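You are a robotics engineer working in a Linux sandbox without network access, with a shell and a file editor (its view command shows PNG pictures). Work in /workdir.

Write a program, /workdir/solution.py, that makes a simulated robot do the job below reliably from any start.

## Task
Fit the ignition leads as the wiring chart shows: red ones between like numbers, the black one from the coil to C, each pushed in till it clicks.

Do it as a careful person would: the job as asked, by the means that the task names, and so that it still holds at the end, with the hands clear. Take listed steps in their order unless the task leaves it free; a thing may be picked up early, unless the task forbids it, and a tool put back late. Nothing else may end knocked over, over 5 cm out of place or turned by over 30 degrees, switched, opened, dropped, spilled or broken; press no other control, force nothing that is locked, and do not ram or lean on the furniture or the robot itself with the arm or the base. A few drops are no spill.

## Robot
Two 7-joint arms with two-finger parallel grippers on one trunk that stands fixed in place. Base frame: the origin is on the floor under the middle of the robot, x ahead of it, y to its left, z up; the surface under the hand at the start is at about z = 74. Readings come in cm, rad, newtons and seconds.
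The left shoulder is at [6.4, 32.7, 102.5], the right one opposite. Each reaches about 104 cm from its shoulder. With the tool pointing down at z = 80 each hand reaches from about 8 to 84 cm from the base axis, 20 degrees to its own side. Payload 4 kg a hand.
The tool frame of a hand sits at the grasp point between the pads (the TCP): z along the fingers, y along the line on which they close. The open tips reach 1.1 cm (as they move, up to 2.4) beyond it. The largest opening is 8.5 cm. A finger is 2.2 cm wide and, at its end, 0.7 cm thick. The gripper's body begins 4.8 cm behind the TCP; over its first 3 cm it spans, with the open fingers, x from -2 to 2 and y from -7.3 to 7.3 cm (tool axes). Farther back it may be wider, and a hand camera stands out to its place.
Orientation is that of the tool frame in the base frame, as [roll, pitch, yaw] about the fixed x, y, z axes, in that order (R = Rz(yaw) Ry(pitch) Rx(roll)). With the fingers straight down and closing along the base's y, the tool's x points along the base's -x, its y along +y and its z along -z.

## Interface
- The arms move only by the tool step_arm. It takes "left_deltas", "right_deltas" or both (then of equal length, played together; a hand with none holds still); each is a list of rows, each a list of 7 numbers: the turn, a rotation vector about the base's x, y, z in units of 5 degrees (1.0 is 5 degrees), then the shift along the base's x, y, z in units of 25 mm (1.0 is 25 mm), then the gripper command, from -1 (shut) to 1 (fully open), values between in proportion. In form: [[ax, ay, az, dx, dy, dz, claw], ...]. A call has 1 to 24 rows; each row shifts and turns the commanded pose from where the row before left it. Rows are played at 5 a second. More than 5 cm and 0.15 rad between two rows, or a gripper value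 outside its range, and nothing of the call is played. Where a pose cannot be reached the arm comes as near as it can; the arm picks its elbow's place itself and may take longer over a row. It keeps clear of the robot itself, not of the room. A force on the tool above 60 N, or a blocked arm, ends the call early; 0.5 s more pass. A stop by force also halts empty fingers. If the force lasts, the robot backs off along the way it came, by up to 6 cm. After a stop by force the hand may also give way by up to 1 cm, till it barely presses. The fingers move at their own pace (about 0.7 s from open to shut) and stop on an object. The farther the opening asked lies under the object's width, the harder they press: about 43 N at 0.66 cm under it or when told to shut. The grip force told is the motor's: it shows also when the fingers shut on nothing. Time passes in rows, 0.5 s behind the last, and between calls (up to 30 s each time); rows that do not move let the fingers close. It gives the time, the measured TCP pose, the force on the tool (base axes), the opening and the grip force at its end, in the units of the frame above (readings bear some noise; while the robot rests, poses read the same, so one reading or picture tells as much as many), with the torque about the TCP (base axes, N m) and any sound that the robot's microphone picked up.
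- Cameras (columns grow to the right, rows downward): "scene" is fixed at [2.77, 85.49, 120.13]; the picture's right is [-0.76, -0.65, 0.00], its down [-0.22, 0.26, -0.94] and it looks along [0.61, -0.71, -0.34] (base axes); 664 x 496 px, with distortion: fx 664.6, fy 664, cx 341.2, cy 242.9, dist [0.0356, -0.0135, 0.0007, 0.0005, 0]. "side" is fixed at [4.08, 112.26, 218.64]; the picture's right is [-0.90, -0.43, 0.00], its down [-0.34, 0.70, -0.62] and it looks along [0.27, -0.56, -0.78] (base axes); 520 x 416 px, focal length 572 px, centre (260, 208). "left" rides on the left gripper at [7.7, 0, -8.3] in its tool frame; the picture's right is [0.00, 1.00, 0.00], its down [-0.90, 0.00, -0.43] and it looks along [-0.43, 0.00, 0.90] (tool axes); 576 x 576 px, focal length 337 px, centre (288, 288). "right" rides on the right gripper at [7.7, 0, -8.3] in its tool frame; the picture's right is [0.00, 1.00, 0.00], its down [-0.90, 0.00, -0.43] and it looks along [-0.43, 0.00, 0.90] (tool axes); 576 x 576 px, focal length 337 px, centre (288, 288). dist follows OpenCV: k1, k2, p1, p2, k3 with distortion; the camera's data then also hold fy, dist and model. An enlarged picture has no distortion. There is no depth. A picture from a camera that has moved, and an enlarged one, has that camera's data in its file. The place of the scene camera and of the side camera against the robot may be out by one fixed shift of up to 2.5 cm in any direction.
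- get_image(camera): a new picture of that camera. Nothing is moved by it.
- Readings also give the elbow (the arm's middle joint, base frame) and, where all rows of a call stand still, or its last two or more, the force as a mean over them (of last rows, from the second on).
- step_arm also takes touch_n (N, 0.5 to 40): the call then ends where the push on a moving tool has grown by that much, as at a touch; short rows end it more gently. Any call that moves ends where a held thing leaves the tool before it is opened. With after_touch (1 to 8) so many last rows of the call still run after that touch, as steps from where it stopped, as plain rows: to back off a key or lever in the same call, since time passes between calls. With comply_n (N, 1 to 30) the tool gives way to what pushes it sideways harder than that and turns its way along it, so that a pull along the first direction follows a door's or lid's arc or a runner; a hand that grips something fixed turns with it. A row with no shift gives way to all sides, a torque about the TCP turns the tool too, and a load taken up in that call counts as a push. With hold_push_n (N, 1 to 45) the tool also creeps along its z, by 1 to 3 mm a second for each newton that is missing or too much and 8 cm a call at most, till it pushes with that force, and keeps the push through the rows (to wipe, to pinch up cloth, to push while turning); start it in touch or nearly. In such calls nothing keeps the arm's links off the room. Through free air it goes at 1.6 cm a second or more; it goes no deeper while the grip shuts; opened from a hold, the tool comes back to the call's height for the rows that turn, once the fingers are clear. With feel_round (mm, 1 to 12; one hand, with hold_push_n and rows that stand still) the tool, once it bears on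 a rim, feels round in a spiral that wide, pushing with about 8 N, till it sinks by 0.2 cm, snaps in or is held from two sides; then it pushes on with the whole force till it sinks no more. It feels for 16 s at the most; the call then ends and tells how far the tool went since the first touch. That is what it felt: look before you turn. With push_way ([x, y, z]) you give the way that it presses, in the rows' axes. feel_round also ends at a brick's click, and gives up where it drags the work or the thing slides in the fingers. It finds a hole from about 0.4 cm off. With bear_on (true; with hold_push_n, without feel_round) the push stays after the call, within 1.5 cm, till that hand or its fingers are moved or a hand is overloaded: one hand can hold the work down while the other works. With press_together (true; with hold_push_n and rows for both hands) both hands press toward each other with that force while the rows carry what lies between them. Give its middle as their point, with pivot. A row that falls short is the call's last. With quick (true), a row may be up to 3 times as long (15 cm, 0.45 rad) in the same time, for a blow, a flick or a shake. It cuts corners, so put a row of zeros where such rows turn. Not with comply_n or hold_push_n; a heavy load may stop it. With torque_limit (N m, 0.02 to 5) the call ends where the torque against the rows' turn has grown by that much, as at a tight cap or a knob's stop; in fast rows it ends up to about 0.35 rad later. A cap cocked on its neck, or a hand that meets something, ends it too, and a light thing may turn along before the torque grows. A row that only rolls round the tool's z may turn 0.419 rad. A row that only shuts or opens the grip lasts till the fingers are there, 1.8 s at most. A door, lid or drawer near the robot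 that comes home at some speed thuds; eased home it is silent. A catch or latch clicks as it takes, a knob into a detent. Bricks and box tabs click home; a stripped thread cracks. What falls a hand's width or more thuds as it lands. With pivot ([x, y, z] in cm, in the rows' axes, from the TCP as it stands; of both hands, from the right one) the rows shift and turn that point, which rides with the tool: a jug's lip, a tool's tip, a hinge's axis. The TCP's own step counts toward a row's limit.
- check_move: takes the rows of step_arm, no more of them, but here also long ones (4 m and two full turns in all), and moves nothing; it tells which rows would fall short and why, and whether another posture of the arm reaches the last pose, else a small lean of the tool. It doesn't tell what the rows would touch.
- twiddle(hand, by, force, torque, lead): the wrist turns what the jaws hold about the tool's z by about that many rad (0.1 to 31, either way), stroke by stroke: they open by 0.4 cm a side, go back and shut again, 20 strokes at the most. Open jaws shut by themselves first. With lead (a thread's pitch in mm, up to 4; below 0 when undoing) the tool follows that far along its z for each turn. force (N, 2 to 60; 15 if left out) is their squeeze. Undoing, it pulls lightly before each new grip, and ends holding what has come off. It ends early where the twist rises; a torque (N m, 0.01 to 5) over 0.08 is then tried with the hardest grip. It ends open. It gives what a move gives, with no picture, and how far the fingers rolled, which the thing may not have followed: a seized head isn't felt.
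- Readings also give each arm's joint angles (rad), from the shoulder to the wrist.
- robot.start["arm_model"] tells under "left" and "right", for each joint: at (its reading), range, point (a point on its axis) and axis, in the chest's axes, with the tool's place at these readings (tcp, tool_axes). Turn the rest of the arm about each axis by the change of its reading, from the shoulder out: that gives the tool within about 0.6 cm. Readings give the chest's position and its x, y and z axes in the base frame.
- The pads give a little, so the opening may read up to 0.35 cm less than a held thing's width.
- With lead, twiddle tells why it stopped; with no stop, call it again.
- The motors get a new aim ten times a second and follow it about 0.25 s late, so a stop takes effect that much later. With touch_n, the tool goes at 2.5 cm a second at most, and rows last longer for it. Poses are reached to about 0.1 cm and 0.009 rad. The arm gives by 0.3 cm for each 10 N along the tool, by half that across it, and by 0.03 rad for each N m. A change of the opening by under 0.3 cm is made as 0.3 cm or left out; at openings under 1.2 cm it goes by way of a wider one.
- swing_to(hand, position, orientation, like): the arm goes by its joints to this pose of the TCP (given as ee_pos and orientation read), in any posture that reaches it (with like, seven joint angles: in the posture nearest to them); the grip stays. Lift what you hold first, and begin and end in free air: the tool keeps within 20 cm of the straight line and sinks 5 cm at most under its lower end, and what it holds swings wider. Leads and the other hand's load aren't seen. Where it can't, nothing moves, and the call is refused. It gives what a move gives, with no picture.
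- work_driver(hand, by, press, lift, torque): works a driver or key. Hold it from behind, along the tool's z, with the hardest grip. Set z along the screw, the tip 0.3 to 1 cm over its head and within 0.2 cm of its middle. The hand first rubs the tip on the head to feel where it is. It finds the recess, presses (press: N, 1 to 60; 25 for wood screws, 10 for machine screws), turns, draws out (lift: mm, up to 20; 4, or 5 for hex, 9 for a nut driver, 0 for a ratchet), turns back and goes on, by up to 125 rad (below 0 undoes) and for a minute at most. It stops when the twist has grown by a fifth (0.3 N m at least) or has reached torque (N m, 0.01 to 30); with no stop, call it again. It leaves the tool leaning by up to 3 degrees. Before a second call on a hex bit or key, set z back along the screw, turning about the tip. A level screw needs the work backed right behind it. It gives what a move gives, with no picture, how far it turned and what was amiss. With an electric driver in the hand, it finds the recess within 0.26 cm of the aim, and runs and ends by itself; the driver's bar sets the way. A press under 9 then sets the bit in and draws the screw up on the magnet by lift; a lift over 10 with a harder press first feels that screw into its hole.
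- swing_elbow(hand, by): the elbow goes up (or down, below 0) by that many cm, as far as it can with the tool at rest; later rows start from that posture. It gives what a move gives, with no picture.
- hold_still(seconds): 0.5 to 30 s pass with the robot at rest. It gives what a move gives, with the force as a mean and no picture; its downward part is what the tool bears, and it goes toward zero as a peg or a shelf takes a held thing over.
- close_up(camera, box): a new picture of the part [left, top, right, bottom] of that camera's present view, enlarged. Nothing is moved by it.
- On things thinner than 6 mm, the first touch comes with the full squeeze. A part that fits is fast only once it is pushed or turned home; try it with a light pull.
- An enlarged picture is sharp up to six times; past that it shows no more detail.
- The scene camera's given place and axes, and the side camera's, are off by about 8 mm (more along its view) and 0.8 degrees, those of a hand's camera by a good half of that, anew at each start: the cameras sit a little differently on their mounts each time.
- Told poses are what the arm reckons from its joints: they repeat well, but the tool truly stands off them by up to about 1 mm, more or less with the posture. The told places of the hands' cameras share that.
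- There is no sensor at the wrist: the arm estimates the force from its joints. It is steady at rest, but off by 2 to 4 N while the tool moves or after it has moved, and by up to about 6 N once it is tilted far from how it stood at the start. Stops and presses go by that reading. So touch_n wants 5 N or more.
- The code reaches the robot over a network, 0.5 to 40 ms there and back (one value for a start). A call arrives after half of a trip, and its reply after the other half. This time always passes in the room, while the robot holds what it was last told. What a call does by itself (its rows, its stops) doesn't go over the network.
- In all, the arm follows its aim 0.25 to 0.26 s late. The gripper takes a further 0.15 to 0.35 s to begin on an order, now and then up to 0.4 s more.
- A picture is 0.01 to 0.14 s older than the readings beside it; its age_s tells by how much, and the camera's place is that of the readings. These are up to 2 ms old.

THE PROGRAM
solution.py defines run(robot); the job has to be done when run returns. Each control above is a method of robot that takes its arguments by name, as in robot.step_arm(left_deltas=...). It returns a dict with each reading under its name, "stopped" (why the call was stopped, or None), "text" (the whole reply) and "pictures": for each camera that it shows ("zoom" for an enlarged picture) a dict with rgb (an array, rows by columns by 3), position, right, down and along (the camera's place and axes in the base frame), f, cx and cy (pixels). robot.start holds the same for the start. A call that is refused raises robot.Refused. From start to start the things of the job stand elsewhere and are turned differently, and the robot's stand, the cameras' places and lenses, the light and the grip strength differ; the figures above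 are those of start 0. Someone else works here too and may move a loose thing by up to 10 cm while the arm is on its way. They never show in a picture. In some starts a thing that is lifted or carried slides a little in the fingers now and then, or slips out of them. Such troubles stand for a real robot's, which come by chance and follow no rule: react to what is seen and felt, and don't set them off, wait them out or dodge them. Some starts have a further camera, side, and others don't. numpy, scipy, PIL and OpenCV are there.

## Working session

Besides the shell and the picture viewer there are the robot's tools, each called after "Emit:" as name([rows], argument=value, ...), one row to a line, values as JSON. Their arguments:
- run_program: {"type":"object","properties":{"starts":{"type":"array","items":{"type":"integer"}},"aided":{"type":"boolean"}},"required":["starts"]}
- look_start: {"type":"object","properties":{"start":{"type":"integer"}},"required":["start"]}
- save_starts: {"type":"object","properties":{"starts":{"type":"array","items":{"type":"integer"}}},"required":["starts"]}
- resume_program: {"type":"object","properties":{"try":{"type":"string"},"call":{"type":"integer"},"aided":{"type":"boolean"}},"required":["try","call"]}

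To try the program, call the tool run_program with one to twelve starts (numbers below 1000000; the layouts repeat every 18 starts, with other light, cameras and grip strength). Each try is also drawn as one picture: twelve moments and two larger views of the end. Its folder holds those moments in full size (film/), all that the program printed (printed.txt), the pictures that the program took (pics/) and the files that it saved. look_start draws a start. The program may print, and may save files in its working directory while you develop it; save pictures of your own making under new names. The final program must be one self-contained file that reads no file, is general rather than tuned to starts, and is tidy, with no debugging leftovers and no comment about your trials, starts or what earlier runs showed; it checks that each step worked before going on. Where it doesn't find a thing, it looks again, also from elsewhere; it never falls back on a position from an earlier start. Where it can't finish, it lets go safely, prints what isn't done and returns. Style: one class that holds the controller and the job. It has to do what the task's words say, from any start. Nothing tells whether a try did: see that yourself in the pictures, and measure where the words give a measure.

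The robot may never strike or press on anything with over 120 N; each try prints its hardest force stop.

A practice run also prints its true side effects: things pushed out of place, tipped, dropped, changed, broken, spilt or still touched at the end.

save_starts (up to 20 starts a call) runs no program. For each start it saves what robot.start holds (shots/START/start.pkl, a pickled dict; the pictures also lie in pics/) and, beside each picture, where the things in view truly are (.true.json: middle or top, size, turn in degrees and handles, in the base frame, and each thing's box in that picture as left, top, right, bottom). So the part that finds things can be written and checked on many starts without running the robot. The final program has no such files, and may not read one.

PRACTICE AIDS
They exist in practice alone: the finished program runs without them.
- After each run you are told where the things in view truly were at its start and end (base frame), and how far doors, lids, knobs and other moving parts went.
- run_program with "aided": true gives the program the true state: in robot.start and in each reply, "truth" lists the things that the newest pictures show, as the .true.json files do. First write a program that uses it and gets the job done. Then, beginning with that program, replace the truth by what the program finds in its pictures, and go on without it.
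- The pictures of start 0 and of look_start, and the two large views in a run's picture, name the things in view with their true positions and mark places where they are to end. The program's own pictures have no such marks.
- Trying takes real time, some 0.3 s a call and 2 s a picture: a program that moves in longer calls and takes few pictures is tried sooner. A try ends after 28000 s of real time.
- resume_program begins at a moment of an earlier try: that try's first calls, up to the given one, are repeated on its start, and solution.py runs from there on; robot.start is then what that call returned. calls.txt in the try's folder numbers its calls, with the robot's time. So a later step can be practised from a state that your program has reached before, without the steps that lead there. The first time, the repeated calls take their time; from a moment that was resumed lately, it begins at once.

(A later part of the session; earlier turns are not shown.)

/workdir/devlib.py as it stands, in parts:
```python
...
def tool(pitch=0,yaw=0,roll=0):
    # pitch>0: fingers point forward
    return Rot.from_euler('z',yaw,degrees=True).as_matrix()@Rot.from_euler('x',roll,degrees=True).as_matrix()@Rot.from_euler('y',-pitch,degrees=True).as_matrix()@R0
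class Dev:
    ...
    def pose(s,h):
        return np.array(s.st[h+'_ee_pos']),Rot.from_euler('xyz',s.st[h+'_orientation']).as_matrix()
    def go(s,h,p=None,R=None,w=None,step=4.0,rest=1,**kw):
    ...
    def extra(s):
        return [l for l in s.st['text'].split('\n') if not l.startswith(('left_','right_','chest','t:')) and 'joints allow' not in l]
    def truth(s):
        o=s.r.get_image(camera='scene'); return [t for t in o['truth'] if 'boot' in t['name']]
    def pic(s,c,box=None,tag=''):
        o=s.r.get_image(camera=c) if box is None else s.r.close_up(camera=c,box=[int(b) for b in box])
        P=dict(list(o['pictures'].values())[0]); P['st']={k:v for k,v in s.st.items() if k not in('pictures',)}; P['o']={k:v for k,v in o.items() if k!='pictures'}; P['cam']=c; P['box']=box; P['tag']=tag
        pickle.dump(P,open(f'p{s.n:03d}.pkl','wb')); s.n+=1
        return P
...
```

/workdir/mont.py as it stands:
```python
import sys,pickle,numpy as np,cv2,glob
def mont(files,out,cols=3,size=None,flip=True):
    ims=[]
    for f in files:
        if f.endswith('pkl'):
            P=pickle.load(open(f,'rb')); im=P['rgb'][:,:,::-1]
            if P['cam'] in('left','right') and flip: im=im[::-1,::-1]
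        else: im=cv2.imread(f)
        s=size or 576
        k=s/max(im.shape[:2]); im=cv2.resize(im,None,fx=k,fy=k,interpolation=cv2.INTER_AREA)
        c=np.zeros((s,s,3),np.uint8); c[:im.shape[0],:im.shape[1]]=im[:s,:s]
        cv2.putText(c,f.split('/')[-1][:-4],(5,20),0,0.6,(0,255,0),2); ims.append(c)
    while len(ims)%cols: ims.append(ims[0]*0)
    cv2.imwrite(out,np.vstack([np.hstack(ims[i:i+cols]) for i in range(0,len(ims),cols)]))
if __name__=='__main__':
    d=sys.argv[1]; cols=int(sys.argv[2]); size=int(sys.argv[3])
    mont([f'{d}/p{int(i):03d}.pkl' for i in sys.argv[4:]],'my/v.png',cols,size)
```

```bash
cd /workdir; grep -v "^left_\|^right_\|^chest" runs/003_start0/printed.txt | cut -c1-330 | head -14; python3 mont.py runs/003_start0 4 480 0 2 3 5 6 7 8 9 11 12 13 14
```

```text
t: 8.1
right t 9.7 at [ 44.97 -15.02 100.03] err [-0.03 -0.02  0.03] [ 0.09 -0.11 -0.03] F [-0.8, 1.9, 0.2] w 8.53 0.2 T [-0.28, -0.13, 0.08] []
left t 11.8 at [56.86 31.12 82.83] err [-0.05  0.   -0.02] [-0.16 -0.31 -0.  ] F [0.6, 0.9, 0.8] w 3.48 0.0 T [-0.19, 0.03, 0.01] []
left t 13.0 at [56.95 31.09 77.33] err [ 0.04 -0.03 -0.02] [-0.01  0.06 -0.11] F [-0.9, 0.4, -0.5] w 3.48 0.1 T [-0.08, -0.09, 0.09] []
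STOP stopped in row 10 (left hand): the force on the tool changed by as much as was asked; the commanded pose now lies on the row's line, as far along as the tool got
left t 15.5 at [56.96 31.09 76.32] err [ 0.05 -0.03  0.97] [0.11 0.02 0.12] F [0.5, 2.2, 1.6] w 3.48 0.2 T [-0.24, 0.06, 0.22] ["stopped in row 10 (left hand): the force on the tool changed by as much as was asked; the commanded pose now lies on the row's line, as far along as the tool got"]
left t 16.4 at [56.89 31.14 76.67] err [-0.02  0.02 -0.05] [-0.16 -0.31 -0.  ] F [0.6, 2.6, -0.8] w 3.48 0.1 T [-0.35, 0.03, 0.04] []
left t 18.4 at [56.92 31.1  76.71] err [ 0.03 -0.04  0.04] [ 0.23  0.5  -0.11] F [0.4, 1.6, 0.2] w 1.57 43.0 T [-0.19, 0.01, 0.07] []
[{'name': 'short red lead boot', 'centre': [57.5, 31.3, 74.8], 'size': [1.7, 1.7, 4.3], 'yaw': -82.0, 'tilt': 90, 'foot_top_z': [73.7, 75.9]}, {'name': 'long red lead boot', 'centre': [58.7, 20.0, 74.8], 'size': [1.7, 1.7, 6.6], 'yaw': -82.0, 'tilt': 90, 'foot_top_z': [73.7, 75.9]}]
left t 20.1 at [56.87 31.08 82.01] err [-0.04 -0.04  0.01] [0. 0. 0.] F [0.1, 3.0, -2.2] w 1.57 43.1 T [-0.54, -0.14, -0.04] []
[{'name': 'short red lead boot', 'centre': [57.5, 31.2, 80.1], 'size': [1.7, 1.7, 4.3], 'yaw': -82.0, 'tilt': 90, 'foot_top_z': [79.0, 81.2]}, {'name': 'long red lead boot', 'centre': [58.7, 19.8, 74.8], 'size': [1.7, 1.7, 6.6], 'yaw': -82.0, 'tilt': 90, 'foot_top_z': [73.9, 75.8]}]
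left t 22.4 at [57.   41.18 81.95] err [ 0.09  0.06 -0.05] [0. 0. 0.] F [0.2, 0.6, -1.0] w 1.57 42.7 T [-0.17, -0.1, 0.0] []
[{'name': 'short red lead boot', 'centre': [57.6, 41.3, 80.0], 'size': [1.7, 1.7, 4.3], 'yaw': -82.0, 'tilt': 90, 'foot_top_z': [78.9, 81.1]}, {'name': 'long red lead boot', 'centre': [58.8, 20.5, 74.8], 'size': [1.7, 1.7, 6.6], 'yaw': -113.0, 'tilt': 90, 'foot_top_z': [73.8, 75.8]}]
left t 24.6 at [56.83 51.12 82.06] err [-0.08  0.    0.06] [-0.17 -0.08  0.  ] F [-0.3, -0.1, -0.8] w 1.57 43.3 T [-0.04, -0.23, 0.04] []
```

View /workdir/my/v.png

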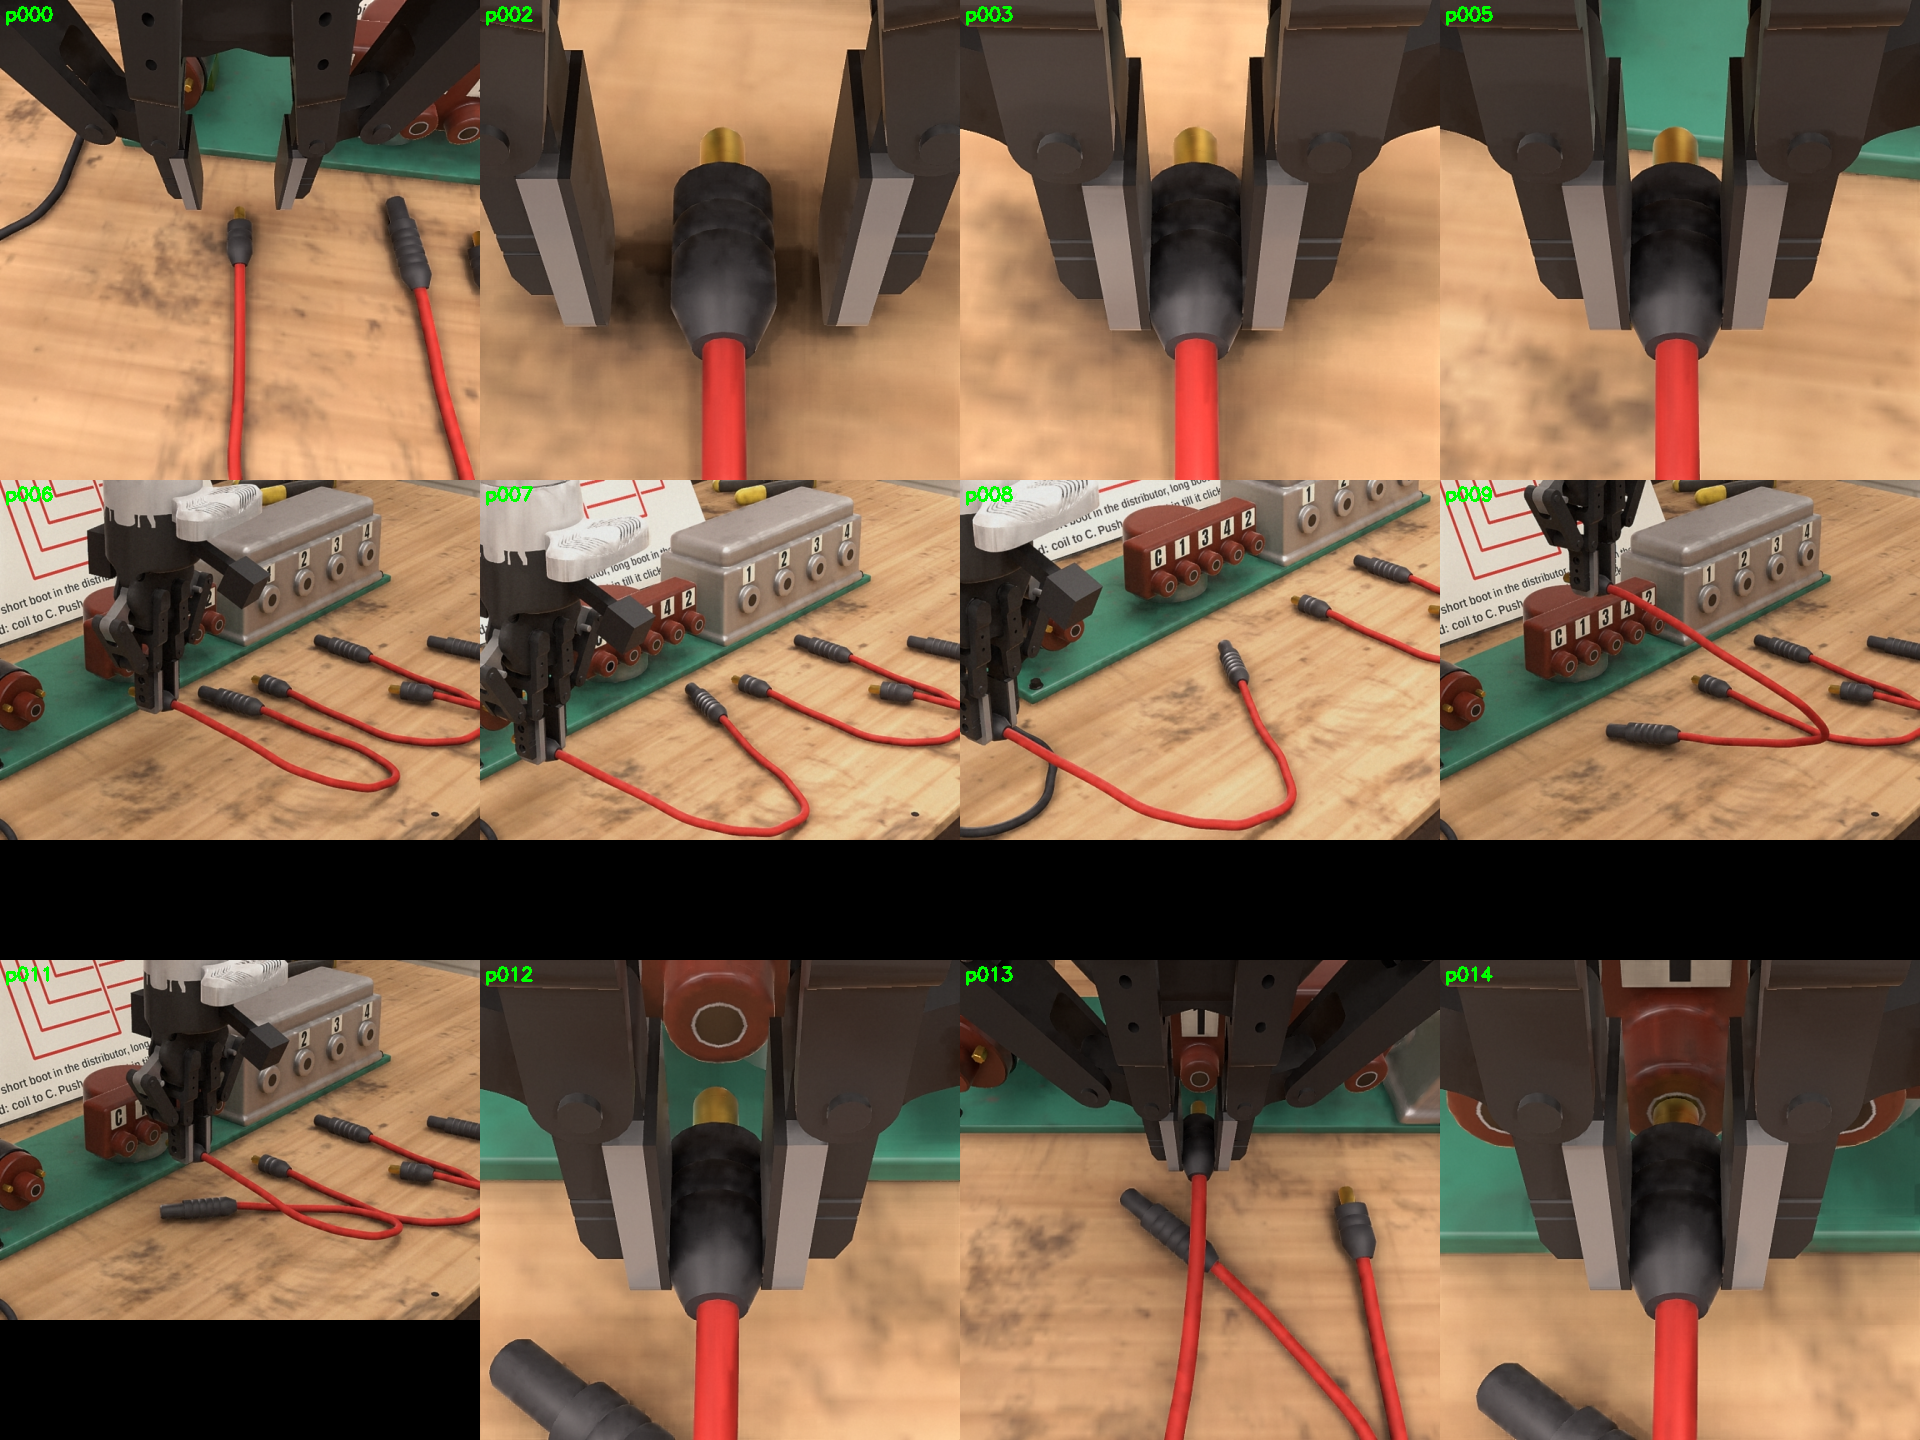

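```bash
cd /workdir; tail -5 runs/003_start0/calls.txt; python3 - <<'E'
s=open('devlib.py').read()
s=s.replace("return [t for t in o['truth'] if 'boot' in t['name']]","return [(t['name'][:9],t['centre'],t['yaw'],t['tilt']) for t in o['truth'] if 'boot' in t['name']]")
open('devlib.py','w').write(s)
E
cat devlib.py > solution.py; cat >> solution.py <<'E'
def run(robot):
    d=Dev(robot); d.claw['left']=-1
    for i in range(18):
        d.st=o=robot.step_arm(left_deltas=[[0,0,0,.04,0,0,-1]]+[[0]*6+[-1]]*2)
        print(o['left_ee_pos'],o['left_orientation'],o['left_contact_force'],o['left_wrist_torque'],o['left_width'],d.extra())
        if i%3==2: print(d.truth()[2]); d.pic('left',[188,260,388,460])
        if o['left_contact_force'][0]<-45: break
    d.go('left',w=2.2,rest=3); print(d.truth()[2]); d.pic('left',[188,260,388,460])
    d.go('left',d.pose('left')[0]+[0,0,5],step=1); print(d.truth()[2]); d.pic('left',[188,160,388,360]); d.pic('scene',[230,240,350,330])
E
```

```text
32 32.3 s get_image
33 32.4 s get_image
34 36.3 s step_arm
35 36.3 s close_up
36 36.4 s get_image
```

Emit:
resume_program(try="003_start0", call=36, aided=true)

```text
start 0: the program ran to its end; ended at 61 s after 37 calls; force stops 0; side effects: none; picture: runs/004_start0/film.png
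truly, at the start (base frame, cm): coil lead middle [59.3, 51.1, 74.4]; short black lead boot middle [68.5, 56.6, 74.8], turned -90.0 degrees; short black lead boot middle [68.5, 45.4, 74.8], turned -90.0 degrees; plug lead middle [46.7, 24.2, 74.4]; short red lead boot middle [57.5, 31.2, 74.8], turned -82.0 degrees; long red lead boot middle [58.7, 20.0, 74.8], turned -82.0 degrees; plug lead middle [46.2, 9.7, 74.4]; short red lead boot middle [57.9, 15.0, 74.8], turned -90.0 degrees; long red lead boot middle [57.4, 3.8, 74.8], turned -90.0 degrees; plug lead middle [36.6, -0.3, 74.6]; short red lead boot middle [47.2, 7.6, 74.9], turned -75.0 degrees; long red lead boot middle [48.6, -4.1, 74.8], turned -79.0 degrees; plug lead middle [34.9, -19.0, 74.3]; short red lead boot middle [47.2, -15.2, 74.8], turned -98.0 degrees; long red lead boot middle [45.3, -26.3, 74.8], turned -98.0 degrees
truly, at the end (base frame, cm): coil lead middle [59.3, 51.1, 74.4]; short black lead boot middle [68.5, 56.6, 74.8], turned -90.0 degrees; short black lead boot middle [68.5, 45.4, 74.8], turned -90.0 degrees; plug lead middle [51.8, 20.9, 76.3]; short red lead boot middle [63.6, 23.8, 79.0], turned -90.0 degrees; long red lead boot middle [60.5, 24.5, 74.8], turned -41.0 degrees; plug lead middle [46.2, 9.7, 74.4]; short red lead boot middle [57.9, 15.0, 74.8], turned -90.0 degrees; long red lead boot middle [57.4, 3.8, 74.8], turned -90.0 degrees; plug lead middle [36.6, -0.3, 74.6]; short red lead boot middle [47.2, 7.6, 74.9], turned -75.0 degrees; long red lead boot middle [48.6, -4.1, 74.8], turned -79.0 degrees; plug lead middle [34.9, -19.0, 74.3]; short red lead boot middle [47.2, -15.2, 74.8], turned -98.0 degrees; long red lead boot middle [45.3, -26.3, 74.8],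 turned -98.0 degrees; wiring chart middle [93.1, 10.9, 87.3], turned -95.0 degrees
[62.02, 23.77, 80.92] [-3.138, -0.005, -3.14] [-5.6, 0.8, 0.1] [-0.37, -0.42, 0.01] 1.57 []
[62.03, 23.78, 80.93] [-3.14, -0.009, -3.14] [-8.2, 1.3, 0.9] [-0.38, -0.41, 0.01] 1.57 []
[62.03, 23.78, 80.93] [-3.14, -0.009, -3.14] [-8.2, 1.4, 0.9] [-0.38, -0.4, 0.01] 1.57 []
('short red', [62.7, 23.8, 79.0], -90.0, 90)
[62.06, 23.78, 80.93] [-3.14, -0.01, -3.14] [-10.4, 1.7, 1.7] [-0.42, -0.39, 0.03] 1.57 []
[62.14, 23.76, 80.94] [3.142, -0.013, -3.14] [-12.3, 2.0, 2.5] [-0.41, -0.33, 0.02] 1.57 []
[62.17, 23.76, 80.94] [3.142, -0.013, -3.14] [-12.7, 2.1, 2.6] [-0.41, -0.34, 0.02] 1.57 []
('short red', [62.8, 23.8, 79.0], -90.0, 90)
[62.41, 23.75, 80.92] [-3.14, -0.011, -3.14] [-10.8, 1.7, 3.9] [-0.39, -0.39, -0.07] 1.57 []
[62.43, 23.76, 80.93] [-3.14, -0.012, 3.142] [-12.0, 1.2, 2.8] [-0.37, -0.34, -0.09] 1.57 []
[62.46, 23.74, 80.94] [-3.14, -0.012, -3.14] [-13.5, 2.1, 4.8] [-0.34, -0.31, -0.08] 1.57 []
('short red', [63.1, 23.8, 79.0], -90.0, 90)
[62.49, 23.74, 80.94] [-3.14, -0.014, 3.141] [-15.2, 1.9, 5.5] [-0.36, -0.27, -0.09] 1.57 []
[62.52, 23.75, 80.94] [-3.141, -0.016, -3.14] [-16.3, 2.4, 5.8] [-0.29, -0.22, -0.07] 1.57 []
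[62.54, 23.75, 80.94] [-3.141, -0.017, -3.141] [-17.6, 2.2, 6.3] [-0.31, -0.22, -0.08] 1.57 []
('short red', [63.1, 23.8, 79.0], -89.0, 89)
[62.57, 23.74, 80.95] [-3.141, -0.019, -3.14] [-18.8, 3.2, 6.8] [-0.34, -0.22, -0.06] 1.57 []
[62.58, 23.75, 80.95] [-3.141, -0.021, 3.141] [-19.9, 2.9, 6.9] [-0.39, -0.19, -0.04] 1.57 []
[62.6, 23.74, 80.95] [3.14, -0.023, -3.14] [-21.2, 3.8, 7.3] [-0.34, -0.18, -0.04] 1.57 []
('short red', [63.2, 23.8, 79.0], -89.0, 89)
[62.63, 23.75, 80.95] [-3.142, -0.024, -3.142] [-22.8, 3.4, 7.6] [-0.35, -0.15, -0.08] 1.57 []
[63.05, 23.76, 80.96] [3.141, -0.019, -3.141] [-17.9, 1.6, 6.0] [-0.18, -0.2, -0.02] 1.57 ['heard: snap']
[63.05, 23.76, 80.95] [-3.141, -0.017, 3.142] [-17.9, 1.6, 5.9] [-0.19, -0.21, -0.03] 1.57 []
('short red', [63.6, 23.8, 79.0], -90.0, 89)
left t 59.4 at [63.05 23.77 80.95] err [0.   0.01 0.  ] [0. 0. 0.] F [-2.2, 1.0, 0.4] w 2.23 0.1 T [-0.17, -0.38, -0.01] []
('short red', [63.6, 23.8, 79.0], -90.0, 89)
left t 61.2 at [63.85 23.78 85.85] err [ 0.8   0.01 -0.1 ] [-0.06 -0.69 -0.06] F [-0.3, 0.5, -1.0] w 2.23 0.1 T [-0.13, -0.06, -0.02] []
('short red', [63.6, 23.8, 79.0], -90.0, 89)
```

```bash
cd /workdir; python3 mont.py runs/004_start0 4 480 5 6 7 8; cp my/v.png my/v2.png
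cat devlib.py > solution.py; cat >> solution.py <<'E'
def run(robot):
    d=Dev(robot); d.claw['left']=-1
    def mv(v,n=1,**k):
        d.st=o=robot.step_arm(left_deltas=[[0,0,0]+list(np.array(v)/2.5/n)+[-1]]*n+[[0]*6+[-1]]*2,**k); return o
    mv([1.2,-0.06,0.07])
    for dy,dz in [(0,0),(.15,0),(.25,0),(.35,0),(.5,0),(-.15,0),(-.25,0),(-.35,0),(-.5,0),(0,.15),(0,.25),(0,.35),(0,.5),(0,-.15),(0,-.25),(0,-.35),(0,-.5)]:
        a=mv([0,dy,dz]); o=mv([1.1,0,0],4)
        print(dy,dz,a['left_ee_pos'],o['left_ee_pos'],o['left_contact_force'],d.extra())
        mv([-1.1,0,0],2); mv([0,-dy,-dz])
    print(d.st['left_ee_pos'],d.truth()[2])
E
```

```text
(no output)
```

Emit:
resume_program(try="003_start0", call=33, aided=true)

```text
start 0: the program ran to its end; ended at 125 s after 70 calls; force stops 0; side effects: ig lead a is still touched; picture: runs/005_start0/film.png
truly, at the start (base frame, cm): coil lead middle [59.3, 51.1, 74.4]; short black lead boot middle [68.5, 56.6, 74.8], turned -90.0 degrees; short black lead boot middle [68.5, 45.4, 74.8], turned -90.0 degrees; plug lead middle [46.7, 24.2, 74.4]; short red lead boot middle [57.5, 31.2, 74.8], turned -82.0 degrees; long red lead boot middle [58.7, 20.0, 74.8], turned -82.0 degrees; plug lead middle [46.2, 9.7, 74.4]; short red lead boot middle [57.9, 15.0, 74.8], turned -90.0 degrees; long red lead boot middle [57.4, 3.8, 74.8], turned -90.0 degrees; plug lead middle [36.6, -0.3, 74.6]; short red lead boot middle [47.2, 7.6, 74.9], turned -75.0 degrees; long red lead boot middle [48.6, -4.1, 74.8], turned -79.0 degrees; plug lead middle [34.9, -19.0, 74.3]; short red lead boot middle [47.2, -15.2, 74.8], turned -98.0 degrees; long red lead boot middle [45.3, -26.3, 74.8], turned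 -98.0 degrees
truly, at the end (base frame, cm): coil lead middle [59.3, 51.1, 74.4]; short black lead boot middle [68.5, 56.6, 74.8], turned -90.0 degrees; short black lead boot middle [68.5, 45.4, 74.8], turned -90.0 degrees; plug lead middle [50.8, 21.0, 76.2]; short red lead boot middle [62.2, 23.8, 79.1], turned -90.0 degrees; long red lead boot middle [60.0, 24.7, 74.8], turned -43.0 degrees; plug lead middle [46.2, 9.7, 74.4]; short red lead boot middle [57.9, 15.0, 74.8], turned -90.0 degrees; long red lead boot middle [57.4, 3.8, 74.8], turned -90.0 degrees; plug lead middle [36.6, -0.3, 74.6]; short red lead boot middle [47.2, 7.6, 74.9], turned -75.0 degrees; long red lead boot middle [48.6, -4.1, 74.8], turned -79.0 degrees; plug lead middle [34.9, -19.0, 74.3]; short red lead boot middle [47.2, -15.2, 74.8], turned -98.0 degrees; long red lead boot middle [45.3, -26.3, 74.8], turned -98.0 degrees; wiring chart middle [93.1, 10.9, 87.3], turned -95.0 degrees
0 0 [61.15, 23.75, 80.92] [62.04, 23.75, 80.93] [-8.0, 2.7, 1.3] []
0.15 0 [61.25, 23.92, 80.93] [62.04, 23.8, 80.93] [-6.8, 1.9, 0.8] []
0.25 0 [61.25, 23.99, 80.97] [62.06, 23.8, 80.92] [-6.2, -0.5, 1.0] []
0.35 0 [61.26, 24.07, 80.93] [61.73, 24.06, 80.95] [-12.9, 1.6, 3.7] []
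0.5 0 [61.27, 24.27, 80.98] [61.74, 24.24, 81.01] [-14.1, 2.5, 3.7] []
-0.15 0 [61.29, 23.57, 80.95] [62.06, 23.73, 80.93] [-9.6, 3.2, 3.0] []
-0.25 0 [61.35, 23.54, 80.95] [61.75, 23.5, 80.96] [-15.5, 2.3, 3.9] []
-0.35 0 [61.35, 23.39, 80.95] [61.75, 23.4, 81.01] [-15.4, 3.5, 3.7] []
-0.5 0 [61.37, 23.24, 80.94] [61.75, 23.24, 80.96] [-17.1, 3.6, 4.8] []
0 0.15 [61.41, 23.75, 81.13] [62.13, 23.76, 80.99] [-7.9, 1.8, 1.1] []
0 0.25 [61.41, 23.78, 81.22] [61.83, 23.74, 81.1] [-11.8, 3.1, -2.2] []
0 0.35 [61.41, 23.76, 81.31] [61.75, 23.75, 81.32] [-16.9, 3.6, 4.1] []
0 0.5 [61.44, 23.77, 81.47] [61.76, 23.75, 81.46] [-16.9, 4.8, 4.5] []
0 -0.15 [61.49, 23.76, 80.75] [62.14, 23.76, 80.92] [-12.5, 2.2, 3.3] []
0 -0.25 [61.48, 23.79, 80.75] [61.93, 23.76, 80.89] [-16.5, 1.8, 6.5] []
0 -0.35 [61.46, 23.79, 80.63] [61.75, 23.72, 80.65] [-19.1, 2.9, 4.8] []
0 -0.5 [61.52, 23.74, 80.47] [61.76, 23.79, 80.51] [-18.8, 3.4, 4.8] []
[61.55, 23.76, 81.01] ('short red', [62.2, 23.8, 79.1], -90.0, 90)
```

View /workdir/my/v2.png

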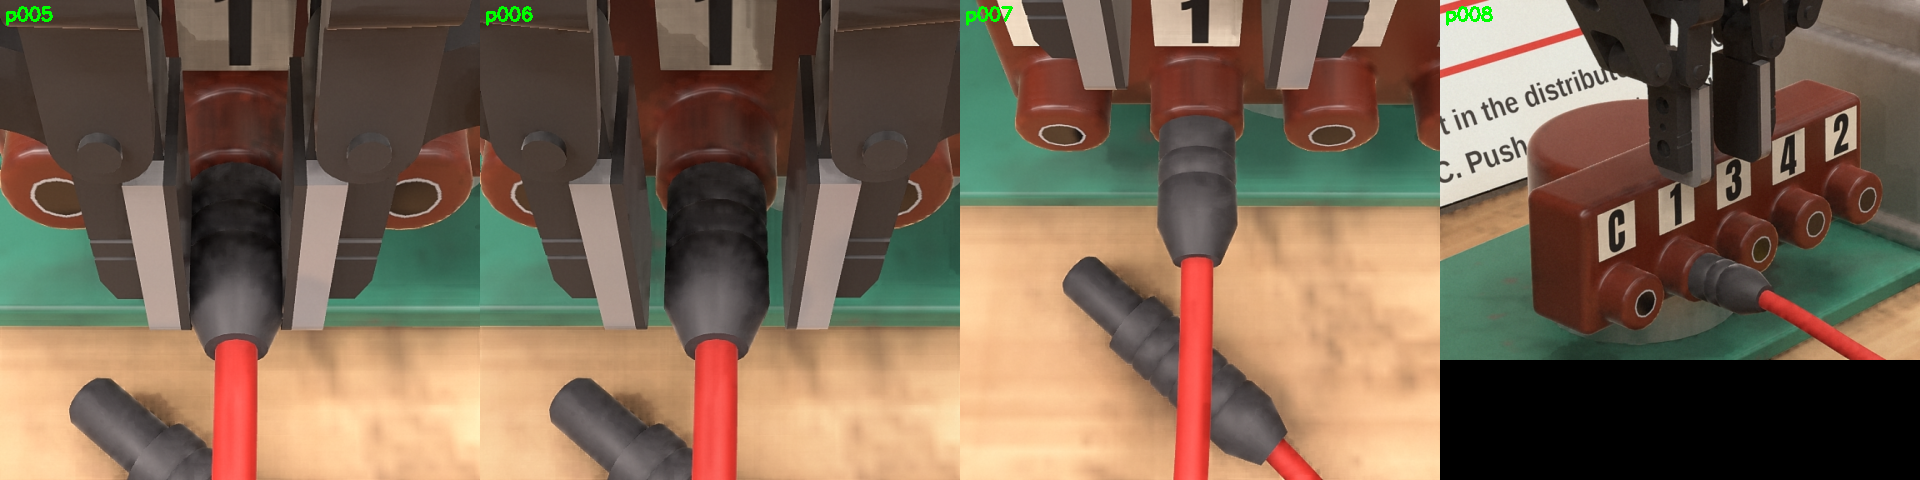

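```bash
cd /workdir; cat devlib.py > solution.py; cat >> solution.py <<'E'
def run(robot):
    d=Dev(robot)
    B=[-.5,.7,-1.1,1.6,.6-np.pi,-1.4,2.3-np.pi]
    for h,s in(('left',1),('right',-1)):
        d.st=robot.swing_to(hand=h,position=[45,25*s,106],orientation=[np.pi,0,np.pi],like=B); print(d.st['t'],d.st[h+'_joint angles'],d.extra())
    d.go('right',[35,-50,100],tool(0,-20))
    def J(h): print('    ',d.st[h+'_joint angles'],d.st[h+'_elbow'])
    J('right')
    for p,a in [([68,57,86],(0,0,0)),([57,47,86],(0,-40,0)),([33,34,86],(0,-40,0)),([33,34,86],(0,40,0)),([35,10,86],(0,50,0)),([35,10,86],(0,-60,0)),([50,-15,86],(0,30,0)),([45,-28,86],(15,-20,0)),([58,-15,86],(15,0,0)),([58,15,86],(0,0,0)),([58,15,86],(0,0,-20)),([58,15,86],(0,0,20)),([50,20,86],(15,0,-20)),([50,20,86],(0,0,0))]:
        d.go('left',p,tool(*a)); J('left')
    d.go('right',[50,-5,86],tool(0)); J('right')
    for y in (0,2,4,5,6,7):
        print(robot.check_move(right_deltas=[[0,0,0,0,(y-d.pose('right')[0][1])/2.5,0,1]]))
    d.go('left',w=1.6);d.go('right',w=1.6)
    for y in (0,2,4,5,6,7):
        print(robot.check_move(right_deltas=[[0,0,0,0,(y-d.pose('right')[0][1])/2.5,0,d.claw['right']]]))
    print(robot.check_move(right_deltas=[[0,0,0,20,0,0,d.claw['right']]]))
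    P=d.pic('left',[0,60,576,360]); print(P['rgb'].shape,P['f'],P['cx'],P['cy'])
    P=d.pic('left',[240,280,336,500]); print(P['rgb'].shape,P['f'],P['cx'],P['cy'])
    P=d.pic('left',[0,0,576,576]); print(P['rgb'].shape,P['f'],P['cx'],P['cy'])
E
```

```text
(no output)
```

Emit:
run_program(starts=[0], aided=true)

```text
start 0: the program ran to its end; ended at 69 s after 36 calls; force stops 0; side effects: none; picture: runs/006_start0/film.png
truly, at the start (base frame, cm): coil lead middle [59.3, 51.1, 74.4]; short black lead boot middle [68.5, 56.6, 74.8], turned -90.0 degrees; short black lead boot middle [68.5, 45.4, 74.8], turned -90.0 degrees; plug lead middle [46.7, 24.2, 74.4]; short red lead boot middle [57.5, 31.2, 74.8], turned -82.0 degrees; long red lead boot middle [58.7, 20.0, 74.8], turned -82.0 degrees; plug lead middle [46.2, 9.7, 74.4]; short red lead boot middle [57.9, 15.0, 74.8], turned -90.0 degrees; long red lead boot middle [57.4, 3.8, 74.8], turned -90.0 degrees; plug lead middle [36.6, -0.3, 74.6]; short red lead boot middle [47.2, 7.6, 74.9], turned -75.0 degrees; long red lead boot middle [48.6, -4.1, 74.8], turned -79.0 degrees; plug lead middle [34.9, -19.0, 74.3]; short red lead boot middle [47.2, -15.2, 74.8], turned -98.0 degrees; long red lead boot middle [45.3, -26.3, 74.8], turned -98.0 degrees
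truly, at the end (base frame, cm): coil lead middle [59.3, 51.1, 74.4]; short black lead boot middle [68.5, 56.6, 74.8], turned -90.0 degrees; short black lead boot middle [68.5, 45.4, 74.8], turned -90.0 degrees; plug lead middle [46.7, 24.2, 74.4]; short red lead boot middle [57.5, 31.2, 74.8], turned -82.0 degrees; long red lead boot middle [58.7, 20.0, 74.8], turned -82.0 degrees; plug lead middle [46.2, 9.7, 74.4]; short red lead boot middle [57.9, 15.0, 74.8], turned -90.0 degrees; long red lead boot middle [57.4, 3.8, 74.8], turned -90.0 degrees; plug lead middle [36.6, -0.3, 74.6]; short red lead boot middle [47.2, 7.6, 74.9], turned -75.0 degrees; long red lead boot middle [48.6, -4.1, 74.8], turned -79.0 degrees; plug lead middle [34.9, -19.0, 74.3]; short red lead boot middle [47.2, -15.2, 74.8], turned -98.0 degrees; long red lead boot middle [45.3, -26.3, 74.8], turned -98.0 degrees; wiring chart middle [93.1, 10.9, 87.3], turned -95.0 degrees
e from here)', 'truth': [{'name': 'coil lead', 'centre': [59.3, 51.1, 74.4], 'corners': [[54.7, 54.2, 74.3], [54.9, 48.2, 74.3], [66.5, 45.5, 74.8], [66.6, 56.7, 74.8]], 'top_z': 74.8}, {'name': 'short black lead boot', 'centre': [68.5, 56.6, 74.8], 'size': [1.7, 1.7, 4.3], 'yaw': -90.0, 'tilt': 90, 'foot_top_z': [73.7, 75.9]}, {'name': 'short black lead boot', 'centre': [68.5, 45.4, 74.8], 'size': [1.7, 1.7, 4.3], 'yaw': -90.0, 'tilt': 90, 'foot_top_z': [73.7, 75.9]}, {'name': 'plug lead', 'centre': [46.7, 24.2, 74.4], 'corners': [[41.3, 27.3, 74.3], [40.8, 19.8, 74.3], [55.6, 19.6, 74.8], [55.6, 30.9, 74.8]], 'top_z': 74.8}, {'name': 'short red lead boot', 'centre': [57.5, 31.2, 74.8], 'size': [1.7, 1.7, 4.3], 'yaw': -82.0, 'tilt': 90, 'foot_top_z': [73.7, 75.9]}, {'name': 'long red lead boot', 'centre': [58.7, 20.0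, 74.8], 'size': [1.7, 1.7, 6.6], 'yaw': -82.0, 'tilt': 90, 'foot_top_z': [73.7, 75.9]}, {'name': 'plug lead', 'centre': [46.2, 9.7, 74.4], 'corners': [[39.7, 6.2, 74.3], [54.3, 3.8, 74.8], [55.9, 15.0, 74.8], [41.3, 13.5, 74.3]], 'top_z': 74.8}, {'name': 'short red lead boot', 'centre': [57.9, 15.0, 74.8], 'size': [1.7, 1.7, 4.3], 'yaw': -90.0, 'tilt': 90, 'foot_top_z': [73.7, 75.9]}, {'name': 'long red lead boot', 'centre': [57.4, 3.8, 74.8], 'size': [1.7, 1.7, 6.6], 'yaw': -90.0, 'tilt': 90, 'foot_top_z': [73.7, 75.9]}, {'name': 'plug lead', 'centre': [36.6, -0.3, 74.6], 'corners': [[31.2, 2.6, 74.6], [31.5, -5.5, 74.3], [45.6, -4.8, 74.8], [45.3, 7.1, 75.0]], 'top_z': 75.1}, {'name': 'short red lead boot', 'centre': [47.2, 7.6, 74.9], 'size': [1.7, 1.7, 4.3], 'yaw': -75.0, 'tilt': 85, 'foot_top_z': [73.6, 76.1]}, {'name': 'long red lead boot', 'centre': [48.6, -4.1, 74.8], 'size': [1.7, 1.7, 6.6], 'yaw': -79.0, 'tilt': 90, 'foot_top_z': [73.7, 75.9]}, {'name': 'plug lead', 'centre': [34.9, -19.0, 74.3], 'corners': [[28.5, -22.3, 74.1], [42.2, -25.9, 74.8], [45.3, -15.0, 74.8], [30.5, -14.6, 74.2]], 'top_z': 74.8}, {'name': 'short red lead boot', 'centre': [47.2, -15.2, 74.8], 'size': [1.7, 1.7, 4.3], 'yaw': -98.0, 'tilt': 90, 'foot_top_z': [73.7, 75.9]}, {'name': 'long red lead boot', 'centre': [45.3, -26.3, 74.8], 'size': [1.7, 1.7, 6.6], 'yaw': -98.0, 'tilt': 90, 'foot_top_z': [73.7, 75.9]}, {'name': 'wiring chart', 'centre': [93.1, 10.9, 87.3], 'size': [42.0, 19.3, 26.5], 'yaw': -95.0, 'tilt': 0, 'foot_top_z': [74.0, 100.5]}], 'pictures': {}}
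(576, 576, 3) 336.8 288.0 288.0
(576, 576, 3) 881.9 288.0 20.9
(576, 576, 3) 336.8 288.0 288.0
```

```bash
cd /workdir; sed -e "s/'truth.*//" -e 's/ F \[.*T \[[^]]*\]//' runs/006_start0/printed.txt | cut -c1-300
```

```text
14.6 [-0.62, 0.475, -1.262, 1.543, -2.686, -1.454, -0.661] []
26.8 [-0.614, 0.478, -1.265, 1.538, -2.681, -1.464, -0.667] []
right t 28.9 at [ 34.93 -49.99 100.01] err [-0.07  0.01  0.01] [ 0.42 -0.28 -0.03] []
     [-1.569, 0.44, -1.414, 1.861, -2.69, -1.239, -0.333] [4.91, -50.41, 140.81]
left t 32.2 at [67.99 57.06 86.04] err [-0.01  0.06  0.04] [ 0.02 -0.11 -0.09] []
     [-0.634, 1.171, -0.953, 0.766, -2.288, -1.48, 0.031] [36.59, 56.49, 119.31]
left t 34.1 at [56.98 46.95 86.03] err [-0.02 -0.05  0.03] [0.09 0.07 0.2 ] []
     [-0.817, 1.005, -1.14, 1.452, -2.213, -1.283, 0.284] [29.4, 59.3, 125.49]
left t 36.4 at [33.03 34.03 86.01] err [0.03 0.03 0.01] [0.09 0.07 0.2 ] []
     [-0.977, 0.637, -1.339, 2.302, -2.29, -0.88, -0.243] [18.81, 53.89, 136.7]
left t 39.4 at [33.09 34.03 86.01] err [0.09 0.03 0.01] [ 0.09 -0.07 -0.37] []
     [-0.791, 0.398, -0.949, 2.306, -2.602, -0.667, -1.25] [16.61, 44.81, 141.49]
left t 41.5 at [34.9   9.93 85.97] err [-0.1  -0.07 -0.03] [-0.22 -0.08  0.28] []
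     [0.117, 0.539, -0.771, 2.019, -2.613, -0.785, -2.079] [27.09, 31.22, 138.8]
left t 45.3 at [35.09 10.   86.01] err [0.09 0.   0.01] [-0.02  0.03 -0.08] []
     [-0.122, 0.81, -1.262, 2.005, -2.229, -1.058, -0.531] [35.7, 37.7, 131.92]
left t 48.6 at [ 49.98 -14.9   86.04] err [-0.02  0.1   0.04] [ 0.22 -0.2  -0.  ] []
     [0.583, 1.086, -0.749, 0.862, -2.477, -1.384, -1.66] [37.29, 13.2, 122.51]
left t 50.7 at [ 45.05 -28.05  85.9 ] err [ 0.05 -0.05 -0.1 ] [0.62 0.31 0.1 ] []
     [0.846, 1.143, -0.778, 0.773, -2.211, -1.293, -1.066] [31.8, 4.91, 120.31]
left t 52.5 at [ 58.03 -14.98  86.05] err [0.03 0.02 0.05] [-0.25 -0.13 -0.03] []
     [0.578, 1.091, -0.733, 0.883, -2.238, -1.246, -1.204] [37.48, 13.3, 122.29]
left t 54.8 at [58.04 15.06 85.96] err [ 0.04  0.06 -0.04] [-0.03 -0.17 -0.03] []
     [-0.108, 0.922, -0.883, 1.372, -2.414, -1.183, -0.848] [38.9, 37.41, 128.31]
left t 56.2 at [57.99 14.92 86.02] err [-0.01 -0.08  0.02] [-0.09  0.   -0.21] []
     [-0.398, 1.002, -1.079, 1.485, -2.517, -0.974, -0.679] [38.1, 47.41, 125.6]
left t 58.1 at [57.99 14.96 86.04] err [-0.01 -0.04  0.04] [-0.08 -0.    0.26] []
     [0.176, 0.972, -0.717, 1.196, -2.302, -1.468, -0.955] [40.12, 27.6, 126.52]
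left t 60.0 at [49.97 20.06 85.98] err [-0.03  0.06 -0.02] [ 0.28 -0.17  0.19] []
     [-0.604, 0.703, -1.004, 2.077, -2.295, -0.4, -0.967] [27.6, 48.91, 134.92]
left t 61.6 at [50.02 19.97 85.92] err [ 0.02 -0.03 -0.08] [-0.15  0.17 -0.32] []
     [-0.29, 0.792, -0.96, 1.714, -2.403, -1.042, -0.923] [34.1, 42.3, 132.39]
right t 65.0 at [50.03 -4.97 85.9 ] err [ 0.03  0.03 -0.1 ] [-0.21  0.   -0.21] []
     [0.08, 0.888, -0.922, 1.482, -2.396, -1.15, -1.14] [38.3, -31.2, 129.4]
{'stopped': None, 'text': 'every row is in reach', 'every row is in reach': '', 
{'stopped': None, 'text': 'every row is in reach', 'every row is in reach': '', 
{'stopped': None, 'text': 'every row is in reach', 'every row is in reach': '', 
{'stopped': None, 'text': 'every row is in reach', 'every row is in reach': '', 
{'stopped': None, 'text': 'every row is in reach', 'every row is in reach': '', 
{'stopped': None, 'text': 'every row is in reach', 'every row is in reach': '', 
left t 67.0 at [50.01 19.98 85.92] err [ 0.   -0.02 -0.01] [ 0.    0.06 -0.  ] []
right t 68.7 at [50.01 -5.   85.93] err [0. 0. 0.] [0. 0. 0.] []
{'stopped': None, 'text': 'every row is in reach', 'every row is in reach': '', 
{'stopped': None, 'text': 'every row is in reach', 'every row is in reach': '', 
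{'stopped': None, 'text': 'every row is in reach', 'every row is in reach': '', 
{'stopped': None, 'text': 'every row is in reach', 'every row is in reach': '', 
{'stopped': None, 'text': 'every row is in reach', 'every row is in reach': '', 
{'stopped': None, 'text': 'every row is in reach', 'every row is in reach': '', 
{'stopped': None, 'text': 'right hand would fall short: row 1 (row 1: joint 4 at its end (1 is at the shoulder); short by 27.6 cm and 0.0 rad; no clear posture reaches the last pose from here)', 'right hand would fall short': 'row 1 (row 1: joint 4 at its end (1 is at the shoulder); short by 27.6 cm
(576, 576, 3) 336.8 288.0 288.0
(576, 576, 3) 881.9 288.0 20.9
(576, 576, 3) 336.8 288.0 288.0
```

```bash
cd /workdir; cat >> devlib.py <<'E'
def onplane(P,u,v,z):
    d=P['along']+np.outer((u+.5-P['cx'])/P['f'],P['right'])+np.outer((v+.5-P['cy'])/P['f'],P['down'])
    return P['position']+d*((z-P['position'][2])/d[:,2])[:,None]
def coarse(Ps):
    X=[]
    for P in Ps:
        im=cv2.GaussianBlur(P['rgb'],(0,0),1).astype(float)
        m=((im[...,1]>1.3*im[...,0]+5)&(im[...,1]>.95*im[...,2])).astype(np.uint8); m=cv2.morphologyEx(m,cv2.MORPH_OPEN,np.ones((3,3)))
        v,u=np.nonzero(m); X.append(onplane(P,u,v,74.6))
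    X=np.concatenate(X); return np.percentile(X[:,0],.3),np.percentile(X[:,1],99.8),np.percentile(X[:,1],.2)
E
python3 - <<'E'
from devlib import *
for s in range(18):
    d=pickle.load(open(f'shots/{s}/start.pkl','rb')); c=np.array(coarse([d['pictures'][h] for h in('left','right')])); print(s,c,round(c[1]-c[2],1))
E
```

```text
0 [ 64.66  41.59 -16.94] 58.5
1 [ 50.1   36.47 -22.16] 58.6
2 [ 54.41  26.99 -31.95] 58.9
3 [ 63.62  26.05 -31.83] 57.9
4 [ 54.89  37.48 -20.93] 58.4
5 [ 53.98  36.76 -21.83] 58.6
6 [ 65.06  31.85 -26.37] 58.2
7 [ 64.46  36.6  -21.46] 58.1
8 [ 59.87  41.32 -16.79] 58.1
9 [ 55.    21.45 -37.69] 59.1
10 [ 54.55  31.72 -27.02] 58.7
11 [ 54.9   31.93 -26.96] 58.9
12 [ 50.26  26.98 -31.69] 58.7
13 [ 49.39  37.25 -21.41] 58.7
14 [ 54.57  26.87 -31.05] 57.9
15 [ 65.12  22.17 -35.27] 57.4
16 [ 64.12  22.3  -37.08] 59.4
17 [ 54.8   32.16 -26.97] 59.1
```

```bash
cd /workdir; cat devlib.py > solution.py; cat >> solution.py <<'E'
import io,contextlib
def run(robot):
  buf=io.StringIO()
  with contextlib.redirect_stdout(buf):
    d=Dev(robot)
    xs,yl,yr=coarse([robot.start['pictures'][h] for h in('left','right')]); yc=(yl+yr)/2+14.3
    B=[-.5,.7,-1.1,1.6,.6-np.pi,-1.4,2.3-np.pi]
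    for h,y in(('left',22),('right',-50)):
        d.st=robot.swing_to(hand=h,position=[xs-19,yc+y,106],orientation=[np.pi,0,np.pi],like=B); print(d.st['t'],d.st[h+'_joint angles'],d.extra())
        d.pic(h,tag='s1'); d.pic(h,[98,0,478,380],tag='s')
    for h,y in(('left',-3),('right',-27)):
        d.go(h,[xs-19,yc+y,106],tool(0))
    for h in('left','right'): d.pic(h,tag='s1'); d.pic(h,[98,0,478,380],tag='s')
    for h,y in(('left',-1),('right',-29)):
        d.go(h,[xs-11,yc+y,92],tool(0))
        d.pic(h,[138,200,438,500],tag='b')
    for h in('left','right'):
        d.go(h,d.pose(h)[0]+[-8,0,-6],w=2.8,rest=3); d.pic(h,[208,290,368,450],tag='pad')
  open('log.txt','w').write(buf.getvalue())
E
```

```text
(no output)
```

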